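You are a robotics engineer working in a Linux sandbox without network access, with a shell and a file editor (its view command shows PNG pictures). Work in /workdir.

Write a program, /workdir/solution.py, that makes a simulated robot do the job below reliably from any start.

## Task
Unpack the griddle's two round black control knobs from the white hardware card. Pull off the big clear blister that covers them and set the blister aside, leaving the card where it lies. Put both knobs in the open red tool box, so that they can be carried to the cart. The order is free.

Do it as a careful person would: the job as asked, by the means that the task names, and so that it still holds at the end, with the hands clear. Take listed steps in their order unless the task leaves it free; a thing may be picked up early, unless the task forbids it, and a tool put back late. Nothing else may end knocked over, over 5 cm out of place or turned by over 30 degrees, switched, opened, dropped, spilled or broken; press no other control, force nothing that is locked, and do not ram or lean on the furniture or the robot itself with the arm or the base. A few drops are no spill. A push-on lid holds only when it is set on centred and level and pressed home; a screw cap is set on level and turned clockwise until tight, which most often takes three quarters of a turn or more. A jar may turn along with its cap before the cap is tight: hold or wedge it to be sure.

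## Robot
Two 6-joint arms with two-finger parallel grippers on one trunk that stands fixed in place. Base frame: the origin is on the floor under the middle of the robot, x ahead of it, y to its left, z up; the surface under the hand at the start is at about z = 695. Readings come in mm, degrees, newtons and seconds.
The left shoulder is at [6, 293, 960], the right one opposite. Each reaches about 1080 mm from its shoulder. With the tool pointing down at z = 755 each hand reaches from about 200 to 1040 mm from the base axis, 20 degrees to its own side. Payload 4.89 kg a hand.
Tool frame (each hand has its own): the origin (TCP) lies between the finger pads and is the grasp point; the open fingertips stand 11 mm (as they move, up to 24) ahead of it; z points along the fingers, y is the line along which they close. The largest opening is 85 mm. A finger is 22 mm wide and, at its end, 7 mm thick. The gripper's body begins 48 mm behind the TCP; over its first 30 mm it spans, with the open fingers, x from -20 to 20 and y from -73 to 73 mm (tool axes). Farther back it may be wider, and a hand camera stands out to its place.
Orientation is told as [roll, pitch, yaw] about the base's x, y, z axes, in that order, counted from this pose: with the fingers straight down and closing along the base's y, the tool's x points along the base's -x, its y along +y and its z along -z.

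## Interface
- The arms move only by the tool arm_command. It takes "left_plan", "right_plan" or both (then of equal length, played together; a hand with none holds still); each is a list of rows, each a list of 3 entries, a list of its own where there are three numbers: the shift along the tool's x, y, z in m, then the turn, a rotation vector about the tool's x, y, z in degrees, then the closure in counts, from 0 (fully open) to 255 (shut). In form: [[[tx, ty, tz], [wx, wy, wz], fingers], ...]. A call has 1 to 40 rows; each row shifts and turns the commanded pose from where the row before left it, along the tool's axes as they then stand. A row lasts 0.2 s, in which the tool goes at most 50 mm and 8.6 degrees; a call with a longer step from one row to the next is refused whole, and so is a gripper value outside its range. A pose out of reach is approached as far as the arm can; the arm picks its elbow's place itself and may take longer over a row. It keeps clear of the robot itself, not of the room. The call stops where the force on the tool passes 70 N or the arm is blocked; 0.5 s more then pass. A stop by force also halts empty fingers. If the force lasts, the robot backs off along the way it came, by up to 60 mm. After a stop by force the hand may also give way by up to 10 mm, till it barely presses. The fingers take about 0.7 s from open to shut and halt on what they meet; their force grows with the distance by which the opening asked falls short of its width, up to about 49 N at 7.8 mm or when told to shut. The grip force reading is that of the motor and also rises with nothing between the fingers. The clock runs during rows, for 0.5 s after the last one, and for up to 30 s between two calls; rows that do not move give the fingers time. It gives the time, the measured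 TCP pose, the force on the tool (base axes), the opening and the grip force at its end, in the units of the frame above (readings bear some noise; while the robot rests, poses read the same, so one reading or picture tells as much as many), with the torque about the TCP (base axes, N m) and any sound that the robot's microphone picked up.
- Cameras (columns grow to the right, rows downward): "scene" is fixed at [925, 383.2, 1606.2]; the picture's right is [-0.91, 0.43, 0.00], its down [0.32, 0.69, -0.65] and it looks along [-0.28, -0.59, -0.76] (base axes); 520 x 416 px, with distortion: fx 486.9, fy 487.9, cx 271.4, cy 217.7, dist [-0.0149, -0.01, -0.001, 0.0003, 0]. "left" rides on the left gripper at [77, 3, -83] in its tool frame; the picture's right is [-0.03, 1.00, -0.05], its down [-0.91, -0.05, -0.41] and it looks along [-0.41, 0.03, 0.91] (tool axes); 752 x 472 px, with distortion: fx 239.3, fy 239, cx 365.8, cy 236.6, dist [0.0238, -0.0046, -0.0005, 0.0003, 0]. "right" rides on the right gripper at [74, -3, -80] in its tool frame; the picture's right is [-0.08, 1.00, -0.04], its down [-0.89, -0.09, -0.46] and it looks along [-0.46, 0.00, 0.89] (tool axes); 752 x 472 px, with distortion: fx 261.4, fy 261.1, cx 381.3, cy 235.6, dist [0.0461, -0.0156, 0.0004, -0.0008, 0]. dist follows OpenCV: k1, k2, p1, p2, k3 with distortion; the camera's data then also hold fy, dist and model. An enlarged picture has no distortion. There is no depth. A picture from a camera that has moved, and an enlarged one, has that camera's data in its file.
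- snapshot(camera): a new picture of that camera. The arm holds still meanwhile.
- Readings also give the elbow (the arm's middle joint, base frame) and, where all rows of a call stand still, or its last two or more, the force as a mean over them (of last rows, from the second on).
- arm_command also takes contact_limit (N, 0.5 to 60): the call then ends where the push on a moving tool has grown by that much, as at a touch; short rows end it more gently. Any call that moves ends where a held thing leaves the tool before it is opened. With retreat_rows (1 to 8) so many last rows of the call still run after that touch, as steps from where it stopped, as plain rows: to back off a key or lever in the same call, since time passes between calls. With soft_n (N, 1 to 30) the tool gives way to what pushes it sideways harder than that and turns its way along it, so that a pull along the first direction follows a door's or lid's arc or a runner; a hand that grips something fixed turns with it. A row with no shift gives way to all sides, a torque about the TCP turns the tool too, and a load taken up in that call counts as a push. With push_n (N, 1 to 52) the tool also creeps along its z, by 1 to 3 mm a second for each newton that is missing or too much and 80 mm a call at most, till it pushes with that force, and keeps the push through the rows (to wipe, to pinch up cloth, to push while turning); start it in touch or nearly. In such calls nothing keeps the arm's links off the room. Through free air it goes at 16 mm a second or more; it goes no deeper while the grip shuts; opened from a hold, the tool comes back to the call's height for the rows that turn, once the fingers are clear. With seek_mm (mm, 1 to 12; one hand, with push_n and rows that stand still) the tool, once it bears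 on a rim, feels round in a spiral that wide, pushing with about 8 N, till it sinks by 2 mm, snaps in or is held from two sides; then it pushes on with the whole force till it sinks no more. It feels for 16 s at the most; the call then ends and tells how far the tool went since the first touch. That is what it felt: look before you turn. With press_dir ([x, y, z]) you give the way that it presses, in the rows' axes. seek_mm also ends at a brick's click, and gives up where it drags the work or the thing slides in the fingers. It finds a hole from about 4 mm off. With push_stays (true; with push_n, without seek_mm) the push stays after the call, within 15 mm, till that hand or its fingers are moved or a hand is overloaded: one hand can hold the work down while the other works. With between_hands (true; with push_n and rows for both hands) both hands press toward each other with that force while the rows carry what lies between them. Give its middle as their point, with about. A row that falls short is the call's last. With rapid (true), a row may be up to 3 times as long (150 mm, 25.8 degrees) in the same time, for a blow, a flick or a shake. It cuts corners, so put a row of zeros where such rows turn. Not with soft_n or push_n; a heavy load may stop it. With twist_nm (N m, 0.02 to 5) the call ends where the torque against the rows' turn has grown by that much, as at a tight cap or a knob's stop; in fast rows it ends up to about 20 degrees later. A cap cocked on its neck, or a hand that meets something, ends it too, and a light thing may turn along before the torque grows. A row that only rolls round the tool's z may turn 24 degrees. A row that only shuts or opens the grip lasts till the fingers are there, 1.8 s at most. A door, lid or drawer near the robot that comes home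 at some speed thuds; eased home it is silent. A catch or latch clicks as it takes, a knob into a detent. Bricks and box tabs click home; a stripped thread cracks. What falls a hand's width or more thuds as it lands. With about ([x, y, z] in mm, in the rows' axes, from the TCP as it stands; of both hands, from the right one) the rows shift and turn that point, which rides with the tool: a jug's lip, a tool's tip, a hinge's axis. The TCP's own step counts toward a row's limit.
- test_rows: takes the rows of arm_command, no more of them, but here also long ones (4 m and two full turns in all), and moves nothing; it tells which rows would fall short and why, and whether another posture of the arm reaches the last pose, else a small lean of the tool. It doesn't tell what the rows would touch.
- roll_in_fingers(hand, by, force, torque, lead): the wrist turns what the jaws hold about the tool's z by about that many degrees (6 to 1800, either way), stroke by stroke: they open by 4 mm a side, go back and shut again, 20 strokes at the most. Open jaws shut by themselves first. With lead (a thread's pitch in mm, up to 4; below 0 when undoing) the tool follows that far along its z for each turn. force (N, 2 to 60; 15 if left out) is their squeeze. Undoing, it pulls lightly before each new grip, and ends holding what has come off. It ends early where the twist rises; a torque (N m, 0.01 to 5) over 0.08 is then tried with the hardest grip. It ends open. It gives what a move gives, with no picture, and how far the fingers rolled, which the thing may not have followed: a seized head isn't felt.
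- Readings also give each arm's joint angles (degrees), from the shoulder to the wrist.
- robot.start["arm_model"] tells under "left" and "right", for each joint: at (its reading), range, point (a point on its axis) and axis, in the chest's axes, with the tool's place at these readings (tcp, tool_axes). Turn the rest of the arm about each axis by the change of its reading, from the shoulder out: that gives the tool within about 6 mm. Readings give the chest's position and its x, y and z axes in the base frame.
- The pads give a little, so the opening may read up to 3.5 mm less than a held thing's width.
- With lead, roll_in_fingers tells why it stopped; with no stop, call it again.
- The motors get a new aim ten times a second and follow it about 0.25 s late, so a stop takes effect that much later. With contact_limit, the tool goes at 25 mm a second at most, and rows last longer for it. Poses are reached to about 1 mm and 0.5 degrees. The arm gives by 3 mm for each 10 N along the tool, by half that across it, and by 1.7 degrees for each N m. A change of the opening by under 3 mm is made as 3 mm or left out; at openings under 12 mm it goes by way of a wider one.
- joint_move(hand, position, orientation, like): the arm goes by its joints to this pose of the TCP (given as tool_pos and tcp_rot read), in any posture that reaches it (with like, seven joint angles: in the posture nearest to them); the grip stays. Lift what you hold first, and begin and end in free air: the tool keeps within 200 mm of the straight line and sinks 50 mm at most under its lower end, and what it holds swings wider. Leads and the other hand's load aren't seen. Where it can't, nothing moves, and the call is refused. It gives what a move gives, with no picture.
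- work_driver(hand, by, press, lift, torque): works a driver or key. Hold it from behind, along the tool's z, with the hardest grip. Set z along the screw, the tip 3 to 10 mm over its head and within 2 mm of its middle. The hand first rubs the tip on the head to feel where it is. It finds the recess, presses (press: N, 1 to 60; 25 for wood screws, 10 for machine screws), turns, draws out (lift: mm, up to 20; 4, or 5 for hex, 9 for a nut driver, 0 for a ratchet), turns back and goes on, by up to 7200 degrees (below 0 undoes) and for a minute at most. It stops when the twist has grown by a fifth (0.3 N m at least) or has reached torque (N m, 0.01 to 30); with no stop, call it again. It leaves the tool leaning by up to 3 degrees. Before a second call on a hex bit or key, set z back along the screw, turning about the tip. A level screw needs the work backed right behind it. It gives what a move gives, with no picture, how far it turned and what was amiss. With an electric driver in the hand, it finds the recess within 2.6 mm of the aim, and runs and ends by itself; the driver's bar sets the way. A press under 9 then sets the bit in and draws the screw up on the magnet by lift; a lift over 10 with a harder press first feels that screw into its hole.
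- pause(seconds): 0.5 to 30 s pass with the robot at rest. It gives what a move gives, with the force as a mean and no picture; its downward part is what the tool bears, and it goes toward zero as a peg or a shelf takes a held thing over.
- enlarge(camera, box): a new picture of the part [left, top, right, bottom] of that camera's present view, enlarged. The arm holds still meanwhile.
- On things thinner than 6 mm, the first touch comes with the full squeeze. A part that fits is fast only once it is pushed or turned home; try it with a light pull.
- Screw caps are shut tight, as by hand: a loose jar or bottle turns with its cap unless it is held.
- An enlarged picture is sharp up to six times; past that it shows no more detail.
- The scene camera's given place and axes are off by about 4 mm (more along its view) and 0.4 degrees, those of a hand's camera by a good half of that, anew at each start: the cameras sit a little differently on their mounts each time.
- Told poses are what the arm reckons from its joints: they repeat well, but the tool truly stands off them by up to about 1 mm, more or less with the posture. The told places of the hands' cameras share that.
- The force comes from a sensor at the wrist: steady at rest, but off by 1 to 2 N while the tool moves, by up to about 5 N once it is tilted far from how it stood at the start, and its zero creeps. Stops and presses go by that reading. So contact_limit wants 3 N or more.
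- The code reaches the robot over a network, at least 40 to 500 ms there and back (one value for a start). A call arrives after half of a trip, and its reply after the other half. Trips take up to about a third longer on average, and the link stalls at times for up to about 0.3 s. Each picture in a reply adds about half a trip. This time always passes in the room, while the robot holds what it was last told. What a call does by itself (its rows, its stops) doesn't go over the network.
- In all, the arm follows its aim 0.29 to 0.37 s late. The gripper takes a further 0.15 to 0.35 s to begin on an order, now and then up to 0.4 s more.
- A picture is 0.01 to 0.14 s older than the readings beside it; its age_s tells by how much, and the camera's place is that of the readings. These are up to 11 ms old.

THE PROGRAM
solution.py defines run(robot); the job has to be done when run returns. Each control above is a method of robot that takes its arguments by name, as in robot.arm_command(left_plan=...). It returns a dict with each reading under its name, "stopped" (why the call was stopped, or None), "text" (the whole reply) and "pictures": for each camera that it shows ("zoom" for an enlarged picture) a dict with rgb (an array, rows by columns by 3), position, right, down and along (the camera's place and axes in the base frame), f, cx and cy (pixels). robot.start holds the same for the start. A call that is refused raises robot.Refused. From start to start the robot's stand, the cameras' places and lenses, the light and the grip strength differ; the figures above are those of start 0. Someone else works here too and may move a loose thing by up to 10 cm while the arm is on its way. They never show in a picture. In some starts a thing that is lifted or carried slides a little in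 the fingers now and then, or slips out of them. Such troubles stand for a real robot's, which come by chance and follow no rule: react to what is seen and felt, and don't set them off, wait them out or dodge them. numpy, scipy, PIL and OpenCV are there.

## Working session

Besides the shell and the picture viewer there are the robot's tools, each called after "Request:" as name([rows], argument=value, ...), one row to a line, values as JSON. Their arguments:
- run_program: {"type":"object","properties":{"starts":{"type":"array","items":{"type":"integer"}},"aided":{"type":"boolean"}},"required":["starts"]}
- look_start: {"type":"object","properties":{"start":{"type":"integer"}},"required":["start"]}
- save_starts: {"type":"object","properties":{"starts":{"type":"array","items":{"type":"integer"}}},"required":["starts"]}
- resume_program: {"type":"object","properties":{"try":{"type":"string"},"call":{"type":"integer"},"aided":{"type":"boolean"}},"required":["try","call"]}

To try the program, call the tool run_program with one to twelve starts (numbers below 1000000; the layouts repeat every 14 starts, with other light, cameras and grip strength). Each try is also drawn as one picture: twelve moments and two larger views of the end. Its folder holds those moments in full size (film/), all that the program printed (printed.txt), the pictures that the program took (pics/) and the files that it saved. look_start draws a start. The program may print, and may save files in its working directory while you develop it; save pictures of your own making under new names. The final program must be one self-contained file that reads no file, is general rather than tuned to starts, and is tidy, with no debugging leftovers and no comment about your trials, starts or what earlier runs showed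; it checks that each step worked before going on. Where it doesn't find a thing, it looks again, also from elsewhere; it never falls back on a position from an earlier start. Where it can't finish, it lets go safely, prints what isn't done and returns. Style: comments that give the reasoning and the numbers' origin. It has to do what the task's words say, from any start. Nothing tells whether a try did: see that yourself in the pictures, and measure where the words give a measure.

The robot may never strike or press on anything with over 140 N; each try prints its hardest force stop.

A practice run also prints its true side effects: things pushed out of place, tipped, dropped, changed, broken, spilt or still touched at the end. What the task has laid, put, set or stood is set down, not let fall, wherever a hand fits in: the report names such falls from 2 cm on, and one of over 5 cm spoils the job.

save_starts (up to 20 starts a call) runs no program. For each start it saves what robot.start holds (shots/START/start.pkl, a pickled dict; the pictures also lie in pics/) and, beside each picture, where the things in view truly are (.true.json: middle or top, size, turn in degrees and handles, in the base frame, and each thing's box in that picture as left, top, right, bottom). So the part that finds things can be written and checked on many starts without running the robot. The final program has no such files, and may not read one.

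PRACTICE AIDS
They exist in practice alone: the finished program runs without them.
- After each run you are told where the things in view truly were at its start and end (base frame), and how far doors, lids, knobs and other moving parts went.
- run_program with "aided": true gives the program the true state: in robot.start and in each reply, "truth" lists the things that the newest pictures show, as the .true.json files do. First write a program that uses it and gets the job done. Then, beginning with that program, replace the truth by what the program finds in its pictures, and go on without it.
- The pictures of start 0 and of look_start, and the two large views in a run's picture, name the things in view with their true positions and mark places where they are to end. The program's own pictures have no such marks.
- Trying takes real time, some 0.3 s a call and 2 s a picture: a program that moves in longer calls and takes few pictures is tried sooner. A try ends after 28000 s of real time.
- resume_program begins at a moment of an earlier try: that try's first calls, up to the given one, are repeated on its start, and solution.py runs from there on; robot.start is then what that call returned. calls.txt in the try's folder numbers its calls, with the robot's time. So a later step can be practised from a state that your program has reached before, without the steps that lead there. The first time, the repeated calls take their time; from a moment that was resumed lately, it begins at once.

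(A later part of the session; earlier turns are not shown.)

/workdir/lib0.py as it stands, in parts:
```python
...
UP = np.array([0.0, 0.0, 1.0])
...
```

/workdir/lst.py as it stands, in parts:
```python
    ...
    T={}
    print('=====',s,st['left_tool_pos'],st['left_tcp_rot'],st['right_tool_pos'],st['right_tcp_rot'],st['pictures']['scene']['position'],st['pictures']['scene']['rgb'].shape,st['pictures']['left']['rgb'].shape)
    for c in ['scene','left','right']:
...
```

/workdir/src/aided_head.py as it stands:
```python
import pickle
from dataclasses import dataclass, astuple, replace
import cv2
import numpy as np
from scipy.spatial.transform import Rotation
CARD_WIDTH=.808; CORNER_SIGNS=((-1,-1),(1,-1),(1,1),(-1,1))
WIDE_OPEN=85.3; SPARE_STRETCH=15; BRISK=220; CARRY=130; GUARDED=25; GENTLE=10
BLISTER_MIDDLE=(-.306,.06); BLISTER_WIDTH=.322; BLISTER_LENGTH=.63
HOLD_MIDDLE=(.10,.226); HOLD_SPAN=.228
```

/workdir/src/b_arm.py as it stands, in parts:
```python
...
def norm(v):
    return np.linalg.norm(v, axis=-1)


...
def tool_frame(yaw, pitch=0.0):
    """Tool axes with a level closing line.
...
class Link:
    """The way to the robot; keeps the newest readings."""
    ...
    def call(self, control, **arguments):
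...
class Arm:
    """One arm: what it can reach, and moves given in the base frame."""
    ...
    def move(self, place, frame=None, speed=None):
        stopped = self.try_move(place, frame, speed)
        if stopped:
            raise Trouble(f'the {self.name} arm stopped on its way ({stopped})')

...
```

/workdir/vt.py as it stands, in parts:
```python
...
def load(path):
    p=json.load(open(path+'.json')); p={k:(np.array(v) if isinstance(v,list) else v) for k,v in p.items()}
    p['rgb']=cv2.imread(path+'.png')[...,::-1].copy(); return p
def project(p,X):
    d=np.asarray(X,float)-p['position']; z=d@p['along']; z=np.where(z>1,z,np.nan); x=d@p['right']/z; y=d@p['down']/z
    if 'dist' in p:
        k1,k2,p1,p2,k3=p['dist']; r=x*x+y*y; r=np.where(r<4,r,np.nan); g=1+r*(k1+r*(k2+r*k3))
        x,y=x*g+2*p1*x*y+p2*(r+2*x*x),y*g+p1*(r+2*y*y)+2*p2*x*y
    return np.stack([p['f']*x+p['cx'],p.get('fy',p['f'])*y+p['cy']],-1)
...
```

Request:
run_program(starts=[0,1,2,3,4,6,8,9,12,13], aided=true)

```text
start 0: the program ran to its end; ended at 143 s after 77 calls; force stops 0; side effects: none; picture: runs/006_start0/film.png
truly, at the start (base frame, mm): hardware card middle [590.0, -81.0, 710.0], turned 138.0 degrees; control knob middle [608.0, -156.0, 715.0], turned 138.0 degrees; tool box middle [959.0, -199.0, 760.0], turned -46.0 degrees; control knob middle [650.0, -110.0, 715.0], turned 142.0 degrees; lid middle [714.0, -456.0, 784.0], turned 66.0 degrees; shear pin blister middle [585.0, 4.0, 705.0], turned 138.0 degrees; shear pin middle [588.0, 3.0, 701.0], turned -44.0 degrees; cotter pin blister middle [633.0, -40.0, 700.0], turned 138.0 degrees; sprung leg of the cotter pin middle [633.0, -39.0, 697.0], turned to -0.0 degrees (shut 0.0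, open 12.0); cotter pin middle [634.0, -39.0, 697.0], turned -22.0 degrees; knob blister middle [629.0, -133.0, 718.0], turned 138.0 degrees; spice jar middle [714.0, -456.0, 742.0], turned 66.0 degrees; left tool box latch middle [799.0, -203.0, 788.0], turned to 80.0 degrees (shut 0.0, open 80.0); lid middle [711.0, -728.0, 945.0], turned 129.0 degrees; penlight battery middle [599.0, -309.0, 702.0], turned 7.0 degrees; shelf screw middle [696.0, -361.0, 699.0], turned 114.0 degrees
truly, at the end (base frame, mm): hardware card middle [590.0, -81.0, 710.0], turned 138.0 degrees; control knob middle [892.0, -125.0, 718.0], turned -166.0 degrees; tool box middle [959.0, -199.0, 760.0], turned -46.0 degrees; control knob middle [949.0, -201.0, 718.0], turned -8.0 degrees; cotter pin blister middle [633.0, -40.0, 700.0], turned 138.0 degrees; cotter pin middle [634.0, -39.0, 697.0], turned -47.0 degrees; left tool box latch middle [799.0, -203.0, 788.0], turned to 80.0 degrees (shut 0.0, open 80.0); sprung leg of the cotter pin middle [633.0, -39.0, 697.0], turned to -0.0 degrees (shut 0.0, open 12.0); knob blister middle [682.0, 35.0, 717.0], turned 48.0 degrees; shear pin blister middle [585.0, 4.0, 705.0], turned 138.0 degrees; shear pin middle [588.0, 3.0, 701.0], turned -43.0 degrees; tank hook middle [715.0, -243.0, 707.0], turned 123.0 degrees; penlight battery middle [673.0, -289.0, 702.0], turned 30.0 degrees; penlight battery middle [599.0, -309.0, 702.0], turned 7.0 degrees; shelf screw middle [731.0, -351.0, 699.0], turned 59.0 degrees; shelf screw middle [696.0, -361.0, 699.0], turned 114.0 degrees
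truly, parts that move: sprung leg of the cotter pin turns from 0 (shut) to 12 (open) degrees: -0 at the start, -0 to -0 on the way, -0 at the end; left tool box latch turns from 0 (shut) to 80 (open) degrees: 80 at the start, 80 to 80 on the way, 80 at the end; tool box lid turns from 0 (shut) to 105 (open) degrees: 105 at the start, 105 to 105 on the way, 105 at the end; right tool box latch turns from 0 (shut) to 80 (open) degrees: 80 at the start, 80 to 80 on the way, 80 at the end; right bench drawer slides from 0 (shut) to 311 (open) mm: 0 at the start, 0 to 0 on the way, 0 at the end

start 1: the program ran to its end; ended at 140 s after 77 calls; force stops 0; side effects: none; picture: runs/006_start1/film.png
truly, at the start (base frame, mm): hardware card middle [421.0, 482.0, 823.0], turned -172.0 degrees; control knob middle [500.0, 443.0, 830.0], turned -172.0 degrees; tool box middle [737.0, 782.0, 878.0], turned 6.0 degrees; control knob middle [491.0, 513.0, 830.0], turned -168.0 degrees; instruction sheet middle [402.0, 200.0, 807.0], its own corners [[505.0, 359.0, 807.0], [273.0, 339.0, 808.0], [299.0, 40.0, 807.0], [531.0, 60.0, 807.0]], 100% lying open; knob blister middle [495.0, 478.0, 832.0], turned -172.0 degrees; cross screwdriver middle [579.0, 236.0, 823.0], turned 77.0 degrees; shear pin blister middle [343.0, 540.0, 818.0], turned -172.0 degrees; cotter pin blister middle [417.0, 550.0, 812.0], turned -172.0 degrees; shear pin middle [345.0, 542.0, 814.0], turned 6.0 degrees; cotter pin middle [417.0, 552.0, 809.0], turned 42.0 degrees; sprung leg of the cotter pin middle [415.0, 550.0, 809.0], turned to -0.0 degrees (shut 0.0, open 12.0); left tool box latch middle [638.0, 630.0, 908.0], turned to 80.0 degrees (shut 0.0, open 80.0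); pliers middle [658.0, 255.0, 816.0], turned 80.0 degrees
truly, at the end (base frame, mm): hardware card middle [421.0, 483.0, 823.0], turned -172.0 degrees; control knob middle [656.0, 788.0, 833.0], turned -174.0 degrees; tool box middle [737.0, 782.0, 878.0], turned 6.0 degrees; control knob middle [751.0, 801.0, 833.0], turned -170.0 degrees; cotter pin blister middle [416.0, 551.0, 812.0], turned -172.0 degrees; cotter pin middle [417.0, 552.0, 809.0], turned 7.0 degrees; left tool box latch middle [638.0, 630.0, 908.0], turned to 80.0 degrees (shut 0.0, open 80.0); sprung leg of the cotter pin middle [415.0, 551.0, 809.0], turned to -0.0 degrees (shut 0.0, open 12.0); knob blister middle [390.0, 643.0, 831.0], turned 98.0 degrees; tank hook middle [633.0, 536.0, 823.0], turned 121.0 degrees; shear pin blister middle [343.0, 541.0, 818.0], turned -172.0 degrees; shear pin middle [345.0, 543.0, 814.0], turned 7.0 degrees; penlight battery middle [613.0, 421.0, 814.0], turned 106.0 degrees; penlight battery middle [669.0, 393.0, 814.0], turned 79.0 degrees; shelf screw middle [737.0, 457.0, 812.0], turned 117.0 degrees; shelf screw middle [725.0, 417.0, 812.0], turned 172.0 degrees
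truly, parts that move: sprung leg of the cotter pin turns from 0 (shut) to 12 (open) degrees: -0 at the start, -0 to -0 on the way, -0 at the end; left tool box latch turns from 0 (shut) to 80 (open) degrees: 80 at the start, 80 to 80 on the way, 80 at the end; tool box lid turns from 0 (shut) to 105 (open) degrees: 105 at the start, 105 to 105 on the way, 105 at the end; right tool box latch turns from 0 (shut) to 80 (open) degrees: 80 at the start, 80 to 80 on the way, 80 at the end; right bench drawer slides from 0 (shut) to 356 (open) mm: 0 at the start, 0 to 0 on the way, 0 at the end

start 2: the program ran to its end; ended at 142 s after 76 calls; force stops 1, the hardest at 91 N; side effects: control knob was dropped, not set down; control knob was let fall 8 cm into its place; picture: runs/006_start2/film.png
truly, at the start (base frame, mm): hardware card middle [622.0, -17.0, 781.0], turned 139.0 degrees; control knob middle [643.0, -99.0, 788.0], turned 139.0 degrees; tool box middle [1044.0, -118.0, 828.0], turned -39.0 degrees; control knob middle [688.0, -48.0, 788.0], turned 143.0 degrees; salt mill middle [701.0, 228.0, 860.0], turned -51.0 degrees; shear pin blister middle [616.0, 75.0, 776.0], turned 139.0 degrees; shear pin middle [619.0, 75.0, 773.0], turned -43.0 degrees; penlight battery middle [656.0, -313.0, 773.0], turned -24.0 degrees; cross screwdriver middle [518.0, -337.0, 783.0], turned 31.0 degrees; cotter pin blister middle [669.0, 28.0, 771.0], turned 139.0 degrees; penlight battery middle [700.0, -194.0, 773.0], turned 48.0 degrees; sprung leg of the cotter pin middle [668.0, 30.0, 768.0], turned to -0.0 degrees (shut 0.0, open 12.0); cotter pin middle [670.0, 29.0, 768.0], turned -18.0 degrees; knob blister middle [665.0, -73.0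, 790.0], turned 139.0 degrees; left tool box latch middle [862.0, -144.0, 854.0], turned to 80.0 degrees (shut 0.0, open 80.0); instruction sheet middle [406.0, -211.0, 766.0], its own corners [[589.0, -190.0, 766.0], [431.0, -29.0, 766.0], [223.0, -232.0, 766.0], [381.0, -393.0, 766.0]], 100% lying open
truly, at the end (base frame, mm): hardware card middle [624.0, -16.0, 781.0], turned 138.0 degrees; control knob middle [957.0, -42.0, 790.0], turned -96.0 degrees; tool box middle [1048.0, -117.0, 828.0], turned -39.0 degrees; control knob middle [1000.0, -137.0, 790.0], turned 29.0 degrees; cotter pin blister middle [671.0, 30.0, 771.0], turned 138.0 degrees; cotter pin middle [671.0, 30.0, 768.0], turned -48.0 degrees; sprung leg of the cotter pin middle [669.0, 30.0, 768.0], turned to -0.0 degrees (shut 0.0, open 12.0); knob blister middle [719.0, 108.0, 789.0], turned 48.0 degrees; left tool box latch middle [866.0, -143.0, 854.0], turned to 80.0 degrees (shut 0.0, open 80.0); shear pin blister middle [618.0, 77.0, 776.0], turned 138.0 degrees; shear pin middle [620.0, 75.0, 773.0], turned -43.0 degrees; penlight battery middle [700.0, -194.0, 773.0], turned 48.0 degrees; tank hook middle [775.0, -182.0, 780.0], turned 146.0 degrees; salt mill middle [701.0, 228.0, 860.0], turned -51.0 degrees; penlight battery middle [656.0, -313.0, 773.0], turned -24.0 degrees; shelf screw middle [804.0, -303.0, 770.0], turned 66.0 degrees
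truly, parts that move: sprung leg of the cotter pin turns from 0 (shut) to 12 (open) degrees: -0 at the start, -0 to -0 on the way, -0 at the end; left tool box latch turns from 0 (shut) to 80 (open) degrees: 80 at the start, 80 to 80 on the way, 80 at the end; right tool box latch turns from 0 (shut) to 80 (open) degrees: 80 at the start, 80 to 80 on the way, 80 at the end; tool box lid turns from 0 (shut) to 105 (open) degrees: 105 at the start, 105 to 105 on the way, 105 at the end

start 3: the program ran to its end; ended at 137 s after 75 calls; force stops 1, the hardest at 76 N; side effects: control knob was dropped, not set down; control knob was let fall 9 cm into its place; picture: runs/006_start3/film.png
truly, at the start (base frame, mm): hardware card middle [637.0, -23.0, 806.0], turned 139.0 degrees; control knob middle [661.0, -111.0, 812.0], turned 153.0 degrees; tool box middle [1038.0, -144.0, 856.0], turned -42.0 degrees; control knob middle [717.0, -55.0, 812.0], turned 152.0 degrees; salt mill middle [762.0, -458.0, 885.0], turned -65.0 degrees; cross screwdriver middle [551.0, -360.0, 806.0], turned 24.0 degrees; pliers middle [591.0, -425.0, 798.0], turned 26.0 degrees; spanner middle [656.0, -439.0, 793.0], turned 42.0 degrees; torch middle [650.0, -562.0, 812.0], turned 41.0 degrees; shear pin blister middle [629.0, 77.0, 801.0], turned 139.0 degrees; penlight battery middle [662.0, -257.0, 797.0], turned 7.0 degrees; shear pin middle [632.0, 77.0, 797.0], turned -42.0 degrees; shelf screw middle [758.0, -348.0, 794.0], turned 115.0 degrees; penlight battery middle [742.0, -269.0, 797.0], turned 6.0 degrees; shelf screw middle [787.0, -362.0, 794.0], turned 180.0 degrees; lid middle [781.0, -759.0, 1053.0], turned 130.0 degrees
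truly, at the end (base frame, mm): hardware card middle [638.0, -23.0, 806.0], turned 140.0 degrees; control knob middle [970.0, -65.0, 815.0], turned -162.0 degrees; tool box middle [1041.0, -146.0, 856.0], turned -42.0 degrees; control knob middle [1004.0, -190.0, 815.0], turned 133.0 degrees; cotter pin blister middle [688.0, 28.0, 795.0], turned 140.0 degrees; cotter pin middle [688.0, 28.0, 792.0], turned -42.0 degrees; sprung leg of the cotter pin middle [686.0, 29.0, 792.0], turned to -0.0 degrees (shut 0.0, open 12.0); left tool box latch middle [864.0, -163.0, 884.0], turned to 80.0 degrees (shut 0.0, open 80.0); tank hook middle [797.0, -160.0, 805.0], turned 116.0 degrees; knob blister middle [740.0, 112.0, 814.0], turned 49.0 degrees; shear pin blister middle [629.0, 77.0, 801.0], turned 140.0 degrees; shear pin middle [632.0, 77.0, 797.0], turned -42.0 degrees; penlight battery middle [662.0, -257.0, 797.0], turned 7.0 degrees; penlight battery middle [742.0, -269.0, 797.0], turned 6.0 degrees; salt shaker middle [846.0, 210.0, 836.0], turned -13.0 degrees; shelf screw middle [797.0, -336.0, 794.0], turned 60.0 degrees
truly, parts that move: sprung leg of the cotter pin turns from 0 (shut) to 12 (open) degrees: -0 at the start, -0 to -0 on the way, -0 at the end; left tool box latch turns from 0 (shut) to 80 (open) degrees: 80 at the start, 80 to 80 on the way, 80 at the end; right tool box latch turns from 0 (shut) to 80 (open) degrees: 80 at the start, 80 to 80 on the way, 80 at the end; tool box lid turns from 0 (shut) to 105 (open) degrees: 105 at the start, 105 to 105 on the way, 105 at the end

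start 4: the program crashed; ended at 132 s after 65 calls; force stops 0; side effects: control knob is still touched; picture: runs/006_start4/film.png
truly, at the start (base frame, mm): hardware card middle [602.0, 36.0, 796.0], turned 136.0 degrees; control knob middle [619.0, -49.0, 802.0], turned 136.0 degrees; tool box middle [1011.0, 15.0, 850.0], turned -44.0 degrees; control knob middle [668.0, 1.0, 802.0], turned 140.0 degrees; instruction sheet middle [394.0, -148.0, 780.0], its own corners [[576.0, -112.0, 780.0], [404.0, 37.0, 780.0], [211.0, -184.0, 780.0], [383.0, -334.0, 780.0]], 100% lying open
truly, at the end (base frame, mm): hardware card middle [604.0, 36.0, 796.0], turned 135.0 degrees; control knob middle [953.0, 54.0, 805.0], turned -75.0 degrees; tool box middle [1011.0, 15.0, 850.0], turned -44.0 degrees; control knob middle [668.0, 2.0, 802.0], turned 139.0 degrees; cotter pin middle [654.0, 81.0, 782.0], turned -179.0 degrees; cotter pin blister middle [654.0, 80.0, 785.0], turned 135.0 degrees; sprung leg of the cotter pin middle [652.0, 82.0, 782.0], turned to -0.0 degrees (shut 0.0, open 12.0); tank hook middle [780.0, -79.0, 793.0], turned 132.0 degrees; shear pin blister middle [602.0, 131.0, 791.0], turned 135.0 degrees; shear pin middle [604.0, 130.0, 787.0], turned -45.0 degrees; knob blister middle [707.0, 159.0, 804.0], turned 46.0 degrees; penlight battery middle [753.0, -145.0, 787.0], turned 19.0 degrees; left tool box latch middle [839.0, -6.0, 880.0], turned to 80.0 degrees (shut 0.0, open 80.0); penlight battery middle [702.0, -212.0, 787.0], turned 39.0 degrees; right bench drawer middle [835.0, 62.0, 653.0], slid to 0.0 (shut 0.0, open 348.0); shelf screw middle [803.0, -209.0, 785.0], turned 71.0 degrees
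truly, parts that move: sprung leg of the cotter pin turns from 0 (shut) to 12 (open) degrees: -0 at the start, -0 to -0 on the way, -0 at the end; left tool box latch turns from 0 (shut) to 80 (open) degrees: 80 at the start, 80 to 80 on the way, 80 at the end; tool box lid turns from 0 (shut) to 105 (open) degrees: 105 at the start, 105 to 105 on the way, 105 at the end; right bench drawer slides from 0 (shut) to 348 (open) mm: 0 at the start, 0 to 0 on the way, 0 at the end; right tool box latch turns from 0 (shut) to 80 (open) degrees: 80 at the start, 80 to 80 on the way, 80 at the end
Traceback (most recent call last):
  File "solution.py", line 404, in run
    s,q,F,lean,cl=plan_drop(A,box,28,taken); dbg('drop',s,q,lean,cl)
    ^^^^^^^^^^^^^
ValueError: not enough values to unpack (expected 5, got 1)

start 6: the program ran to its end; ended at 148 s after 77 calls; force stops 0; side effects: none; picture: runs/006_start6/film.png
truly, at the start (base frame, mm): hardware card middle [440.0, 450.0, 777.0], turned -171.0 degrees; control knob middle [516.0, 414.0, 784.0], turned 180.0 degrees; tool box middle [761.0, 743.0, 829.0], turned -1.0 degrees; control knob middle [505.0, 481.0, 784.0], turned -167.0 degrees; left tool box latch middle [640.0, 616.0, 858.0], turned to 80.0 degrees (shut 0.0, open 80.0); knob blister middle [511.0, 448.0, 786.0], turned -171.0 degrees; cotter pin blister middle [435.0, 515.0, 767.0], turned -171.0 degrees; cotter pin middle [435.0, 516.0, 764.0], turned 39.0 degrees; sprung leg of the cotter pin middle [433.0, 515.0, 764.0], turned to -0.0 degrees (shut 0.0, open 12.0); shear pin blister middle [365.0, 504.0, 773.0], turned -171.0 degrees; shear pin middle [367.0, 506.0, 769.0], turned 7.0 degrees; dish soap middle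 [302.0, 728.0, 879.0], turned -176.0 degrees; cross screwdriver middle [595.0, 170.0, 777.0], turned 107.0 degrees; instruction sheet middle [412.0, 191.0, 763.0], its own corners [[520.0, 338.0, 763.0], [297.0, 333.0, 763.0], [304.0, 44.0, 762.0], [528.0, 50.0, 762.0]], 100% lying open; tank hook middle [655.0, 476.0, 776.0], turned 124.0 degrees; penlight battery middle [616.0, 402.0, 769.0], turned 113.0 degrees
truly, at the end (base frame, mm): hardware card middle [442.0, 452.0, 777.0], turned -172.0 degrees; control knob middle [643.0, 749.0, 787.0], turned -131.0 degrees; tool box middle [761.0, 743.0, 829.0], turned -1.0 degrees; control knob middle [739.0, 746.0, 787.0], turned -110.0 degrees; cotter pin blister middle [437.0, 517.0, 767.0], turned -172.0 degrees; cotter pin middle [437.0, 517.0, 764.0], turned 5.0 degrees; sprung leg of the cotter pin middle [435.0, 516.0, 764.0], turned to -0.0 degrees (shut 0.0, open 12.0); left tool box latch middle [640.0, 616.0, 858.0], turned to 80.0 degrees (shut 0.0, open 80.0); knob blister middle [406.0, 604.0, 785.0], turned 99.0 degrees; shear pin blister middle [368.0, 506.0, 773.0], turned -172.0 degrees; penlight battery middle [616.0, 402.0, 769.0], turned 113.0 degrees; shear pin middle [369.0, 507.0, 769.0], turned 8.0 degrees; tank hook middle [655.0, 476.0, 776.0], turned 124.0 degrees; penlight battery middle [620.0, 356.0, 769.0], turned 97.0 degrees; shelf screw middle [748.0, 418.0, 767.0], turned 113.0 degrees; shelf screw middle [734.0, 381.0, 767.0], turned 168.0 degrees
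truly, parts that move: left tool box latch turns from 0 (shut) to 80 (open) degrees: 80 at the start, 80 to 80 on the way, 80 at the end; sprung leg of the cotter pin turns from 0 (shut) to 12 (open) degrees: -0 at the start, -0 to -0 on the way, -0 at the end; tool box lid turns from 0 (shut) to 105 (open) degrees: 105 at the start, 105 to 105 on the way, 105 at the end; right tool box latch turns from 0 (shut) to 80 (open) degrees: 80 at the start, 80 to 80 on the way, 80 at the end

start 8: the program crashed; ended at 155 s after 68 calls; force stops 0; side effects: none; picture: runs/006_start8/film.png
truly, at the start (base frame, mm): hardware card middle [586.0, 43.0, 792.0], turned 132.0 degrees; control knob middle [598.0, -45.0, 799.0], turned 132.0 degrees; tool box middle [1015.0, -6.0, 839.0], turned -37.0 degrees; control knob middle [654.0, 7.0, 799.0], turned 142.0 degrees; lid middle [703.0, -247.0, 875.0], turned -138.0 degrees; shear pin blister middle [590.0, 140.0, 787.0], turned 132.0 degrees; shear pin middle [593.0, 139.0, 783.0], turned -49.0 degrees; spice jar middle [703.0, -247.0, 829.0], turned -138.0 degrees; cross screwdriver middle [553.0, -275.0, 793.0], turned 82.0 degrees; penlight battery middle [647.0, -184.0, 784.0], turned 36.0 degrees; knob blister middle [624.0, -21.0, 801.0], turned 132.0 degrees; instruction sheet middle [401.0, -167.0, 777.0], its own corners [[583.0, -136.0, 777.0], [417.0, 16.0, 777.0], [220.0, -198.0, 777.0], [386.0, -350.0, 777.0]], 100% lying open; penlight battery middle [697.0, -159.0, 784.0], turned 18.0 degrees; cotter pin blister middle [640.0, 85.0, 782.0], turned 132.0 degrees; sprung leg of the cotter pin middle [639.0, 86.0, 779.0], turned to -0.0 degrees (shut 0.0, open 12.0); cotter pin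 middle [641.0, 85.0, 779.0], turned -25.0 degrees
truly, at the end (base frame, mm): hardware card middle [587.0, 44.0, 792.0], turned 132.0 degrees; control knob middle [948.0, 24.0, 801.0], turned 138.0 degrees; tool box middle [1015.0, -6.0, 839.0], turned -37.0 degrees; control knob middle [904.0, 89.0, 809.0], turned -147.0 degrees; left tool box latch middle [834.0, -47.0, 865.0], turned to 80.0 degrees (shut 0.0, open 80.0); tool box lid middle [1131.0, 149.0, 1004.0], turned to 105.0 degrees (shut 0.0, open 105.0); right tool box latch middle [1028.0, -191.0, 865.0], turned to 80.0 degrees (shut 0.0, open 80.0); tank hook middle [791.0, -141.0, 791.0], turned 115.0 degrees; knob blister middle [704.0, 161.0, 800.0], turned 42.0 degrees; steel parts dish middle [920.0, -225.0, 790.0], turned 68.0 degrees; cotter pin blister middle [641.0, 86.0, 782.0], turned 132.0 degrees; cotter pin middle [642.0, 86.0, 779.0], turned -49.0 degrees; sprung leg of the cotter pin middle [640.0, 87.0, 779.0], turned to -0.0 degrees (shut 0.0, open 12.0); penlight battery middle [697.0, -159.0, 784.0], turned 18.0 degrees; shelf screw middle [798.0, -263.0, 782.0], turned -170.0 degrees; lid middle [703.0, -247.0, 875.0], turned -138.0 degrees
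truly, parts that move: sprung leg of the cotter pin turns from 0 (shut) to 12 (open) degrees: -0 at the start, -0 to -0 on the way, -0 at the end; left tool box latch turns from 0 (shut) to 80 (open) degrees: 80 at the start, 80 to 80 on the way, 80 at the end; tool box lid turns from 0 (shut) to 105 (open) degrees: 105 at the start, 105 to 105 on the way, 105 at the end; right tool box latch turns from 0 (shut) to 80 (open) degrees: 80 at the start, 80 to 80 on the way, 80 at the end
Traceback (most recent call last):
  File "solution.py", line 410, in run
    A.set_opening(t['size'][1]+14); taken.append(q); A.rise_to(top,speed=CARRY); snap()
                                                     ~~~~~~~~~^^^^^^^^^^^^^^^^^
  File "solution.py", line 280, in rise_to
    self.move(np.r_[self.aim[0][:2], z], speed=speed)
    ~~~~~~~~~^^^^^^^^^^^^^^^^^^^^^^^^^^^^^^^^^^^^^^^^
  File "solution.py", line 276, in move
    raise Trouble(f'the {self.name} arm stopped on its way ({stopped})')
<run_path>.Trouble: the left arm stopped on its way (it fell short of its aim)

start 9: the program ran to its end; ended at 153 s after 77 calls; force stops 0; side effects: none; picture: runs/006_start9/film.png
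truly, at the start (base frame, mm): hardware card middle [476.0, 476.0, 800.0], turned -169.0 degrees; control knob middle [557.0, 442.0, 807.0], turned -169.0 degrees; tool box middle [818.0, 742.0, 856.0], turned -3.0 degrees; control knob middle [543.0, 511.0, 807.0], turned -121.0 degrees; left tool box latch middle [697.0, 614.0, 887.0], turned to 80.0 degrees (shut 0.0, open 80.0); knob blister middle [550.0, 477.0, 810.0], turned -169.0 degrees; cotter pin blister middle [468.0, 543.0, 790.0], turned -169.0 degrees; cotter pin middle [468.0, 544.0, 786.0], turned 37.0 degrees; sprung leg of the cotter pin middle [466.0, 543.0, 786.0], turned to -0.0 degrees (shut 0.0, open 12.0); salt mill middle [328.0, 687.0, 881.0], turned -12.0 degrees; instruction sheet middle [443.0, 184.0, 784.0], its own corners [[562.0, 331.0, 785.0], [330.0, 335.0, 785.0], [325.0, 36.0, 784.0], [556.0, 32.0, 784.0]], 100% lying open; shear pin blister middle [396.0, 529.0, 795.0], turned -169.0 degrees; shear pin middle [398.0, 530.0, 791.0], turned 10.0 degrees; cross screwdriver middle [638.0, 182.0, 801.0], turned 107.0 degrees; tank hook middle [737.0, 531.0, 799.0], turned 114.0 degrees; penlight battery middle [657.0, 370.0, 792.0], turned 112.0 degrees
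truly, at the end (base frame, mm): hardware card middle [477.0, 477.0, 800.0], turned -169.0 degrees; control knob middle [728.0, 769.0, 810.0], turned -145.0 degrees; tool box middle [818.0, 742.0, 856.0], turned -3.0 degrees; control knob middle [825.0, 764.0, 810.0], turned -104.0 degrees; cotter pin blister middle [468.0, 545.0, 790.0], turned -169.0 degrees; cotter pin middle [469.0, 546.0, 786.0], turned 6.0 degrees; left tool box latch middle [697.0, 614.0, 887.0], turned to 80.0 degrees (shut 0.0, open 80.0); sprung leg of the cotter pin middle [467.0, 544.0, 786.0], turned to -0.0 degrees (shut 0.0, open 12.0); knob blister middle [437.0, 635.0, 809.0], turned 101.0 degrees; shear pin blister middle [396.0, 530.0, 795.0], turned -169.0 degrees; shear pin middle [398.0, 532.0, 792.0], turned 10.0 degrees; penlight battery middle [657.0, 370.0, 792.0], turned 112.0 degrees; tank hook middle [737.0, 531.0, 799.0], turned 114.0 degrees; salt mill middle [328.0, 687.0, 881.0], turned -12.0 degrees; penlight battery middle [686.0, 325.0, 792.0], turned 105.0 degrees; shelf screw middle [801.0, 404.0, 789.0], turned 111.0 degrees
truly, parts that move: left tool box latch turns from 0 (shut) to 80 (open) degrees: 80 at the start, 80 to 80 on the way, 80 at the end; sprung leg of the cotter pin turns from 0 (shut) to 12 (open) degrees: -0 at the start, -0 to -0 on the way, -0 at the end; tool box lid turns from 0 (shut) to 105 (open) degrees: 105 at the start, 105 to 105 on the way, 105 at the end; right tool box latch turns from 0 (shut) to 80 (open) degrees: 80 at the start, 80 to 80 on the way, 80 at the end

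start 12: the program ran to its end; ended at 159 s after 77 calls; force stops 0; side effects: none; picture: runs/006_start12/film.png
truly, at the start (base frame, mm): hardware card middle [461.0, 456.0, 820.0], turned 167.0 degrees; control knob middle [523.0, 391.0, 827.0], turned 167.0 degrees; tool box middle [828.0, 685.0, 871.0], turned 7.0 degrees; control knob middle [539.0, 461.0, 827.0], turned 171.0 degrees; lid middle [430.0, 800.0, 905.0], turned -37.0 degrees; shear pin blister middle [408.0, 539.0, 815.0], turned 167.0 degrees; cotter pin blister middle [482.0, 523.0, 809.0], turned 167.0 degrees; shear pin middle [411.0, 540.0, 811.0], turned -14.0 degrees; sprung leg of the cotter pin middle [480.0, 523.0, 806.0], turned to -0.0 degrees (shut 0.0, open 12.0); cotter pin middle [482.0, 524.0, 806.0], turned 15.0 degrees; left tool box latch middle [721.0, 531.0, 900.0], turned to 80.0 degrees (shut 0.0, open 80.0); spice jar middle [430.0, 800.0, 858.0], turned -37.0 degrees; knob blister middle [531.0, 426.0, 829.0], turned 167.0 degrees; instruction sheet middle [446.0, 162.0, 804.0], its own corners [[567.0, 308.0, 804.0], [336.0, 316.0, 805.0], [325.0, 17.0, 804.0], [557.0, 9.0, 804.0]], 100% lying open; tool box lid middle [803.0, 878.0, 1039.0], turned to 105.0 degrees (shut 0.0, open 105.0); tank hook middle [723.0, 471.0, 819.0], turned 167.0 degrees
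truly, at the end (base frame, mm): hardware card middle [461.0, 457.0, 820.0], turned 167.0 degrees; control knob middle [721.0, 688.0, 830.0], turned 157.0 degrees; tool box middle [828.0, 685.0, 871.0], turned 7.0 degrees; cotter pin blister middle [482.0, 524.0, 809.0], turned 167.0 degrees; cotter pin middle [482.0, 524.0, 806.0], turned -16.0 degrees; sprung leg of the cotter pin middle [480.0, 524.0, 806.0], turned to -0.0 degrees (shut 0.0, open 12.0); left tool box latch middle [721.0, 531.0, 900.0], turned to 80.0 degrees (shut 0.0, open 80.0); knob blister middle [490.0, 621.0, 827.0], turned 77.0 degrees; shear pin blister middle [408.0, 540.0, 815.0], turned 167.0 degrees; shear pin middle [411.0, 541.0, 811.0], turned -14.0 degrees; tank hook middle [723.0, 471.0, 819.0], turned 167.0 degrees; penlight battery middle [719.0, 407.0, 811.0], turned 79.0 degrees; penlight battery middle [729.0, 311.0, 811.0], turned 83.0 degrees; shelf screw middle [808.0, 376.0, 809.0], turned 110.0 degrees; shelf screw middle [792.0, 338.0, 809.0], turned 165.0 degrees; shelf screw middle [821.0, 352.0, 809.0], turned -130.0 degrees
truly, parts that move: sprung leg of the cotter pin turns from 0 (shut) to 12 (open) degrees: -0 at the start, -0 to -0 on the way, -0 at the end; left tool box latch turns from 0 (shut) to 80 (open) degrees: 80 at the start, 80 to 80 on the way, 80 at the end; tool box lid turns from 0 (shut) to 105 (open) degrees: 105 at the start, 105 to 105 on the way, 105 at the end; right tool box latch turns from 0 (shut) to 80 (open) degrees: 80 at the start, 80 to 80 on the way, 80 at the end

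start 13: the program ran to its end; ended at 142 s after 77 calls; force stops 0; side effects: none; picture: runs/006_start13/film.png
truly, at the start (base frame, mm): hardware card middle [459.0, 466.0, 798.0], turned 178.0 degrees; control knob middle [526.0, 407.0, 805.0], turned 123.0 degrees; tool box middle [827.0, 718.0, 856.0], turned -1.0 degrees; control knob middle [535.0, 485.0, 805.0], turned -178.0 degrees; salt shaker middle [528.0, 679.0, 830.0], turned -59.0 degrees; shear pin blister middle [391.0, 538.0, 793.0], turned 178.0 degrees; instruction sheet middle [448.0, 175.0, 783.0], its own corners [[566.0, 321.0, 783.0], [336.0, 326.0, 783.0], [329.0, 28.0, 783.0], [559.0, 23.0, 783.0]], 100% lying open; shear pin middle [393.0, 540.0, 790.0], turned -3.0 degrees; cotter pin blister middle [467.0, 535.0, 788.0], turned 178.0 degrees; sprung leg of the cotter pin middle [465.0, 536.0, 785.0], turned to -0.0 degrees (shut 0.0, open 12.0); cotter pin middle [467.0, 536.0, 785.0], turned 24.0 degrees; knob blister middle [533.0, 449.0, 807.0], turned 178.0 degrees; left tool box latch middle [705.0, 585.0, 887.0], turned to 80.0 degrees (shut 0.0, open 80.0); cross screwdriver middle [633.0, 194.0, 799.0], turned 112.0 degrees
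truly, at the end (base frame, mm): hardware card middle [463.0, 468.0, 798.0], turned 178.0 degrees; control knob middle [720.0, 741.0, 809.0], turned 86.0 degrees; tool box middle [827.0, 718.0, 856.0], turned -1.0 degrees; control knob middle [816.0, 740.0, 809.0], turned 155.0 degrees; cotter pin blister middle [471.0, 537.0, 788.0], turned 178.0 degrees; cotter pin middle [469.0, 538.0, 785.0], turned -6.0 degrees; sprung leg of the cotter pin middle [467.0, 537.0, 785.0], turned to -0.0 degrees (shut 0.0, open 12.0); left tool box latch middle [705.0, 585.0, 887.0], turned to 80.0 degrees (shut 0.0, open 80.0); knob blister middle [453.0, 635.0, 806.0], turned 88.0 degrees; tank hook middle [681.0, 443.0, 798.0], turned 175.0 degrees; shear pin blister middle [395.0, 540.0, 793.0], turned 178.0 degrees; shear pin middle [395.0, 541.0, 790.0], turned -4.0 degrees; salt shaker middle [533.0, 694.0, 830.0], turned -57.0 degrees; penlight battery middle [698.0, 390.0, 790.0], turned 81.0 degrees; penlight battery middle [676.0, 321.0, 790.0], turned 57.0 degrees; shelf screw middle [805.0, 392.0, 788.0], turned 111.0 degrees
truly, parts that move: sprung leg of the cotter pin turns from 0 (shut) to 12 (open) degrees: -0 at the start, -0 to -0 on the way, -0 at the end; left tool box latch turns from 0 (shut) to 80 (open) degrees: 80 at the start, 80 to 80 on the way, 80 at the end; tool box lid turns from 0 (shut) to 105 (open) degrees: 105 at the start, 105 to 105 on the way, 105 at the end; right tool box latch turns from 0 (shut) to 80 (open) degrees: 80 at the start, 80 to 80 on the way, 80 at the end
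```

```bash
cd /workdir
grep -l MOVED runs/006*/log.txt; grep -h "left the tool" runs/006*/log.txt | cut -c1-100; for s in 2 3; do grep -B5 -A1 -E "70 N|force on the tool pass|over" runs/006_start$s/log.txt | grep -v snap | sed 's/#.*//' | cut -c1-330; done; head -1 runs/006_start4/log.txt;  tail -n 7 runs/006_start8/log.txt| grep -v snap | sed 's/#.*//'; grep -h pop runs/006*/log.txt | cut -d' ' -f4 | xargs
```

```text
53 100.1 r 10 [950.4, -65.8, 844.0] [-20.4, 0.8, 107.9] F [0.2, -0.6, 1.4] w 39.3 55.8 stopped in ro
50 118.3 l 18 [924.9, 47.7, 956.4] [-10.5, 10.8, 111.8] F [-0.8, -0.2, 0.0] w 28.7 1.5 stopped in ro
drop -53.281050523994566 [ 983.37199784 -136.45928909  794.        ] 20 -17.844346080219466
66 124.6 r 10 [688.8, -48.1, 944.1] [0.0, 0.0, 49.0] F [-0.4, 0.6, -0.7] w 55.9 45.5  
67 129.7 r 22 [982.4, -136.6, 944.5] [20.1, -1.5, -69.1] F [-0.1, 0.5, -0.7] w 55.9 45.0  
70 132.6 r 9 [988.4, -135.2, 880.5] [19.1, -3.4, -69.0] F [-0.2, 1.7, 0.7] w 55.9 45.3 stops so far: 1, the hardest at 91 N | stopped in row 9 (right hand): the force on the tool passed its limit at 91 N (the readings are from after the stop); the commanded pose is now the measured one 
71 134.8 r 1 [989.4, -135.4, 880.9] [19.5, -3.4, -69.1] F [-0.9, -0.1, -0.2] w 74.8 0.0 stops so far: 1, the hardest at 91 N 
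drop -53.37728097896257 [ 980.61480683 -156.92051101  818.        ] 20 -18.134840563799102
65 119.7 r 11 [717.6, -54.7, 977.3] [0.2, 0.2, 49.1] F [-0.3, -0.2, -0.4] w 55.1 55.7  
66 124.8 r 22 [981.5, -156.1, 977.8] [19.9, -0.8, -71.9] F [-0.2, -0.6, -0.2] w 54.5 50.6  
69 127.8 r 10 [988.4, -156.6, 912.0] [19.1, -2.9, -72.0] F [-4.3, -0.7, 6.3] w 54.5 50.7 stops so far: 1, the hardest at 76 N | stopped in row 10 (right hand): the force on the tool passed its limit at 76 N (the readings are from after the stop); the commanded pose is now the measured one 
70 129.3 r 1 [988.5, -156.2, 912.4] [19.6, -3.0, -71.9] F [0.8, 0.6, 3.9] w 75.2 0.2 stops so far: 1, the hardest at 76 N 
[('left', (np.float64(-10.238593363139998), 20)), ('right', (np.float64(-52.34121635968908), 20))]
62 140.9 l 10 [654.4, 8.9, 956.5] [0.1, 0.0, 42.2] F [0.1, -0.5, -1.3] w 54.8 82.8  
63 145.0 l 15 [925.4, 48.0, 955.6] [-10.6, 11.0, 111.8] F [-0.6, 0.1, -0.2] w 54.1 74.4  
66 149.2 l 9 [926.5, 49.5, 846.3] [-11.6, 12.1, 111.7] F [-6.6, 6.4, 24.7] w 54.1 75.0  
67 151.8 l 1 [927.5, 49.0, 846.1] [-11.7, 12.2, 111.7] F [-0.2, 0.0, 0.4] w 74.2 0.1  
68 154.7 l 9 [928.4, 46.7, 939.6] [-10.5, 11.0, 112.0] F [0.0, 0.1, -0.1] w 74.2 0.1  
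1 8 1 8 8 8 8 8 8 8
```

```bash
cd /workdir; cat > t.py <<'E'
import re,ast,numpy as np
for s in [0,1,2,3,4,6,8,9,12,13]:
    out=[];
    for l in open(f'runs/006_start{s}/log.txt'):
        m=re.match(r'(\d+) (\S+) (\w) (\d+) (\[.*?\]) (\[.*?\]) F (\[.*?\]) w (\S+) (\S+) (.*)# (.*)',l)
        if not m: continue
        p=np.array(eval(m[5]));w,g=float(m[8]),float(m[9]);T=eval(m[11])
        if g>8 or 'left the' in l:
            t=min(T,key=lambda t:np.linalg.norm(t[0]-p))
            k=f"{w}/{g:.0f}/{np.linalg.norm(t[0]-p):.0f}"+('LOST' if 'left the' in l else '')
            if not out or out[-1].split('/')[0]!=str(w): out.append(k)
        elif out and out[-1]!='|': out.append('|')
    print(s,*out)
E
python3 t.py; grep -B3 "left the tool" runs/006_start3/log.txt | grep -v snap| cut -c1-300
cat src/aided_head.py src/b_arm.py src/dbg.py - > solution.py <<'E'
def run(robot):
    link=Link(robot); L,R=[Arm(link,n) for n in('left','right')]
    R.opening=70
    R.move([600,-200,1050],tool_frame(0))
    L.move([600,50,1200],tool_frame(-90,-66))
    link.call('enlarge',camera='left',box=[176,111,576,361])
    R.move([600,-200,1050],tool_frame(90))
    link.call('enlarge',camera='left',box=[176,111,576,361])
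E
```

```text
0 67.3/23/18 | 67.3/23/22 | 50.8/48/8 | 50.8/48/8 50.4/47/8 |
1 77.6/27/16 | 77.6/26/16 | 58.0/40/4 | 58.0/41/5 |
2 73.6/22/16 | 73.6/22/16 | 56.4/46/5 | 55.9/46/5 |
3 79.9/22/15 | 79.9/22/16 | 55.1/57/6 39.3/56/33LOST | 55.1/56/6 54.5/51/7 |
4 75.7/25/16 | 75.7/25/16 | 56.8/44/5 | 56.8/45/5
6 73.2/40/17 | 73.2/39/16 | 54.7/81/6 | 55.7/81/6 54.7/73/6 |
8 77.2/47/17 | 77.2/46/17 | 56.4/86/5 56.1/86/5 28.7/2/158LOST | 55.1/88/5 54.8/83/6 54.1/74/13 |
9 76.8/34/14 76.4/33/14 | 76.4/33/14 | 58.1/81/5 57.3/77/5 | 57.7/83/4 |
12 78.5/43/14 | 78.5/44/15 | 58.1/90/4 | 57.5/88/4 |
13 79.4/29/16 | 79.4/29/16 | 56.3/73/5 56.0/66/5 | 57.6/74/5 57.3/73/5 |
50 96.1 r 16 [950.7, -65.5, 975.6] [-19.8, 0.8, 107.9] F [-0.2, -0.7, -0.1] w 55.1 56.2  # [([740.0, 112.0, 814.0], 0), ([952.0, -64.0, 969.0], 20), ([717.0, -55.0, 812.0], 0)]
53 100.1 r 10 [950.4, -65.8, 844.0] [-20.4, 0.8, 107.9] F [0.2, -0.6, 1.4] w 39.3 55.8 stopped in row 10 (right hand): the held thing left the tool; the commanded pose is now the measured one # [([740.0, 112.0, 814.0], 0), ([967.0, -64.0, 815.0], 0), ([717.0, -55.0, 812.0], 0)]
```

Request:
run_program(starts=[4], aided=true)

```text
start 4: the program ran to its end; ended at 13 s after 5 calls; force stops 0; side effects: none; picture: runs/007_start4/film.png
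truly, at the start (base frame, mm): hardware card middle [602.0, 36.0, 796.0], turned 136.0 degrees; control knob middle [619.0, -49.0, 802.0], turned 136.0 degrees; tool box middle [1011.0, 15.0, 850.0], turned -44.0 degrees; control knob middle [668.0, 1.0, 802.0], turned 140.0 degrees; instruction sheet middle [394.0, -148.0, 780.0], its own corners [[576.0, -112.0, 780.0], [404.0, 37.0, 780.0], [211.0, -184.0, 780.0], [383.0, -334.0, 780.0]], 100% lying open
truly, at the end (base frame, mm): hardware card middle [602.0, 36.0, 796.0], turned 136.0 degrees; control knob middle [619.0, -49.0, 802.0], turned 136.0 degrees; tool box middle [1011.0, 15.0, 850.0], turned -44.0 degrees; control knob middle [668.0, 1.0, 802.0], turned 140.0 degrees; penlight battery middle [702.0, -212.0, 787.0], turned 39.0 degrees; pliers middle [612.0, -303.0, 788.0], turned 62.0 degrees; cross screwdriver middle [535.0, -318.0, 796.0], turned 64.0 degrees; knob blister middle [644.0, -24.0, 805.0], turned 136.0 degrees; penlight battery middle [753.0, -145.0, 787.0], turned 19.0 degrees; shelf screw middle [767.0, -228.0, 785.0], turned 126.0 degrees; spanner middle [670.0, -373.0, 783.0], turned 54.0 degrees; shelf screw middle [803.0, -209.0, 785.0], turned 71.0 degrees; shelf screw middle [797.0, -236.0, 785.0], turned -169.0 degrees; tank hook middle [780.0, -79.0, 793.0], turned 132.0 degrees; instruction sheet middle [394.0, -148.0, 780.0], its own corners [[576.0, -112.0, 780.0], [404.0, 37.0, 780.0], [211.0, -184.0, 780.0], [383.0, -334.0, 780.0]], 100% lying open; left tool box latch middle [839.0, -6.0, 880.0], turned to 80.0 degrees (shut 0.0, open 80.0)
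truly, parts that move: left tool box latch turns from 0 (shut) to 80 (open) degrees: 80 at the start, 80 to 80 on the way, 80 at the end
```

```bash
cd /workdir; cat >> vt.py <<'E'
import glob
def run_pics(run):
    P=pickle.load(open(f'runs/{run}/pics.pkl','rb')); fs=sorted(glob.glob(f'runs/{run}/pics/*.png'))[3:]
    assert len(fs)==len(P),(len(fs),len(P))
    out=[]
    for p,f in zip(P,fs):
        m=dict(p['meta']); m['rgb']=cv2.imread(f)[...,::-1].copy(); p['pic']=m; out.append(p)
    return out
E
cat > t.py <<'E'
from vt import *
from lib0 import *
ims=[]
for i,p in enumerate(run_pics('007_start4')):
    T=np.array(p['readings']['right_tool_pos'])
    a=np.arange(-130,130,.4);b=np.arange(290,-40,-.4)
    X=T+a[None,:,None]*np.array([-1,0,0])+b[:,None,None]*UP
    m=np.nan_to_num(project(p['pic'],X),nan=-9).astype(np.float32)
    o=cv2.remap(p['pic']['rgb'],m[...,0],m[...,1],cv2.INTER_LINEAR)[...,::-1]
    o=(255*(o/255)**.6).astype(np.uint8).copy()
    for k in range(-120,300,20):
        x=int((k+130)/.4);y=int((290-k)/.4)
        cv2.line(o,(x,0),(x,900),(255,128,0));cv2.line(o,(0,y),(900,y),(255,128,0));cv2.putText(o,str(k),(x,12),0,.4,(0,255,255));cv2.putText(o,str(k),(0,y),0,.4,(0,255,255))
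    ims.append(o)
cv2.imwrite('v/a.png',np.hstack(ims))
E
python3 t.py
```

```text
(no output)
```

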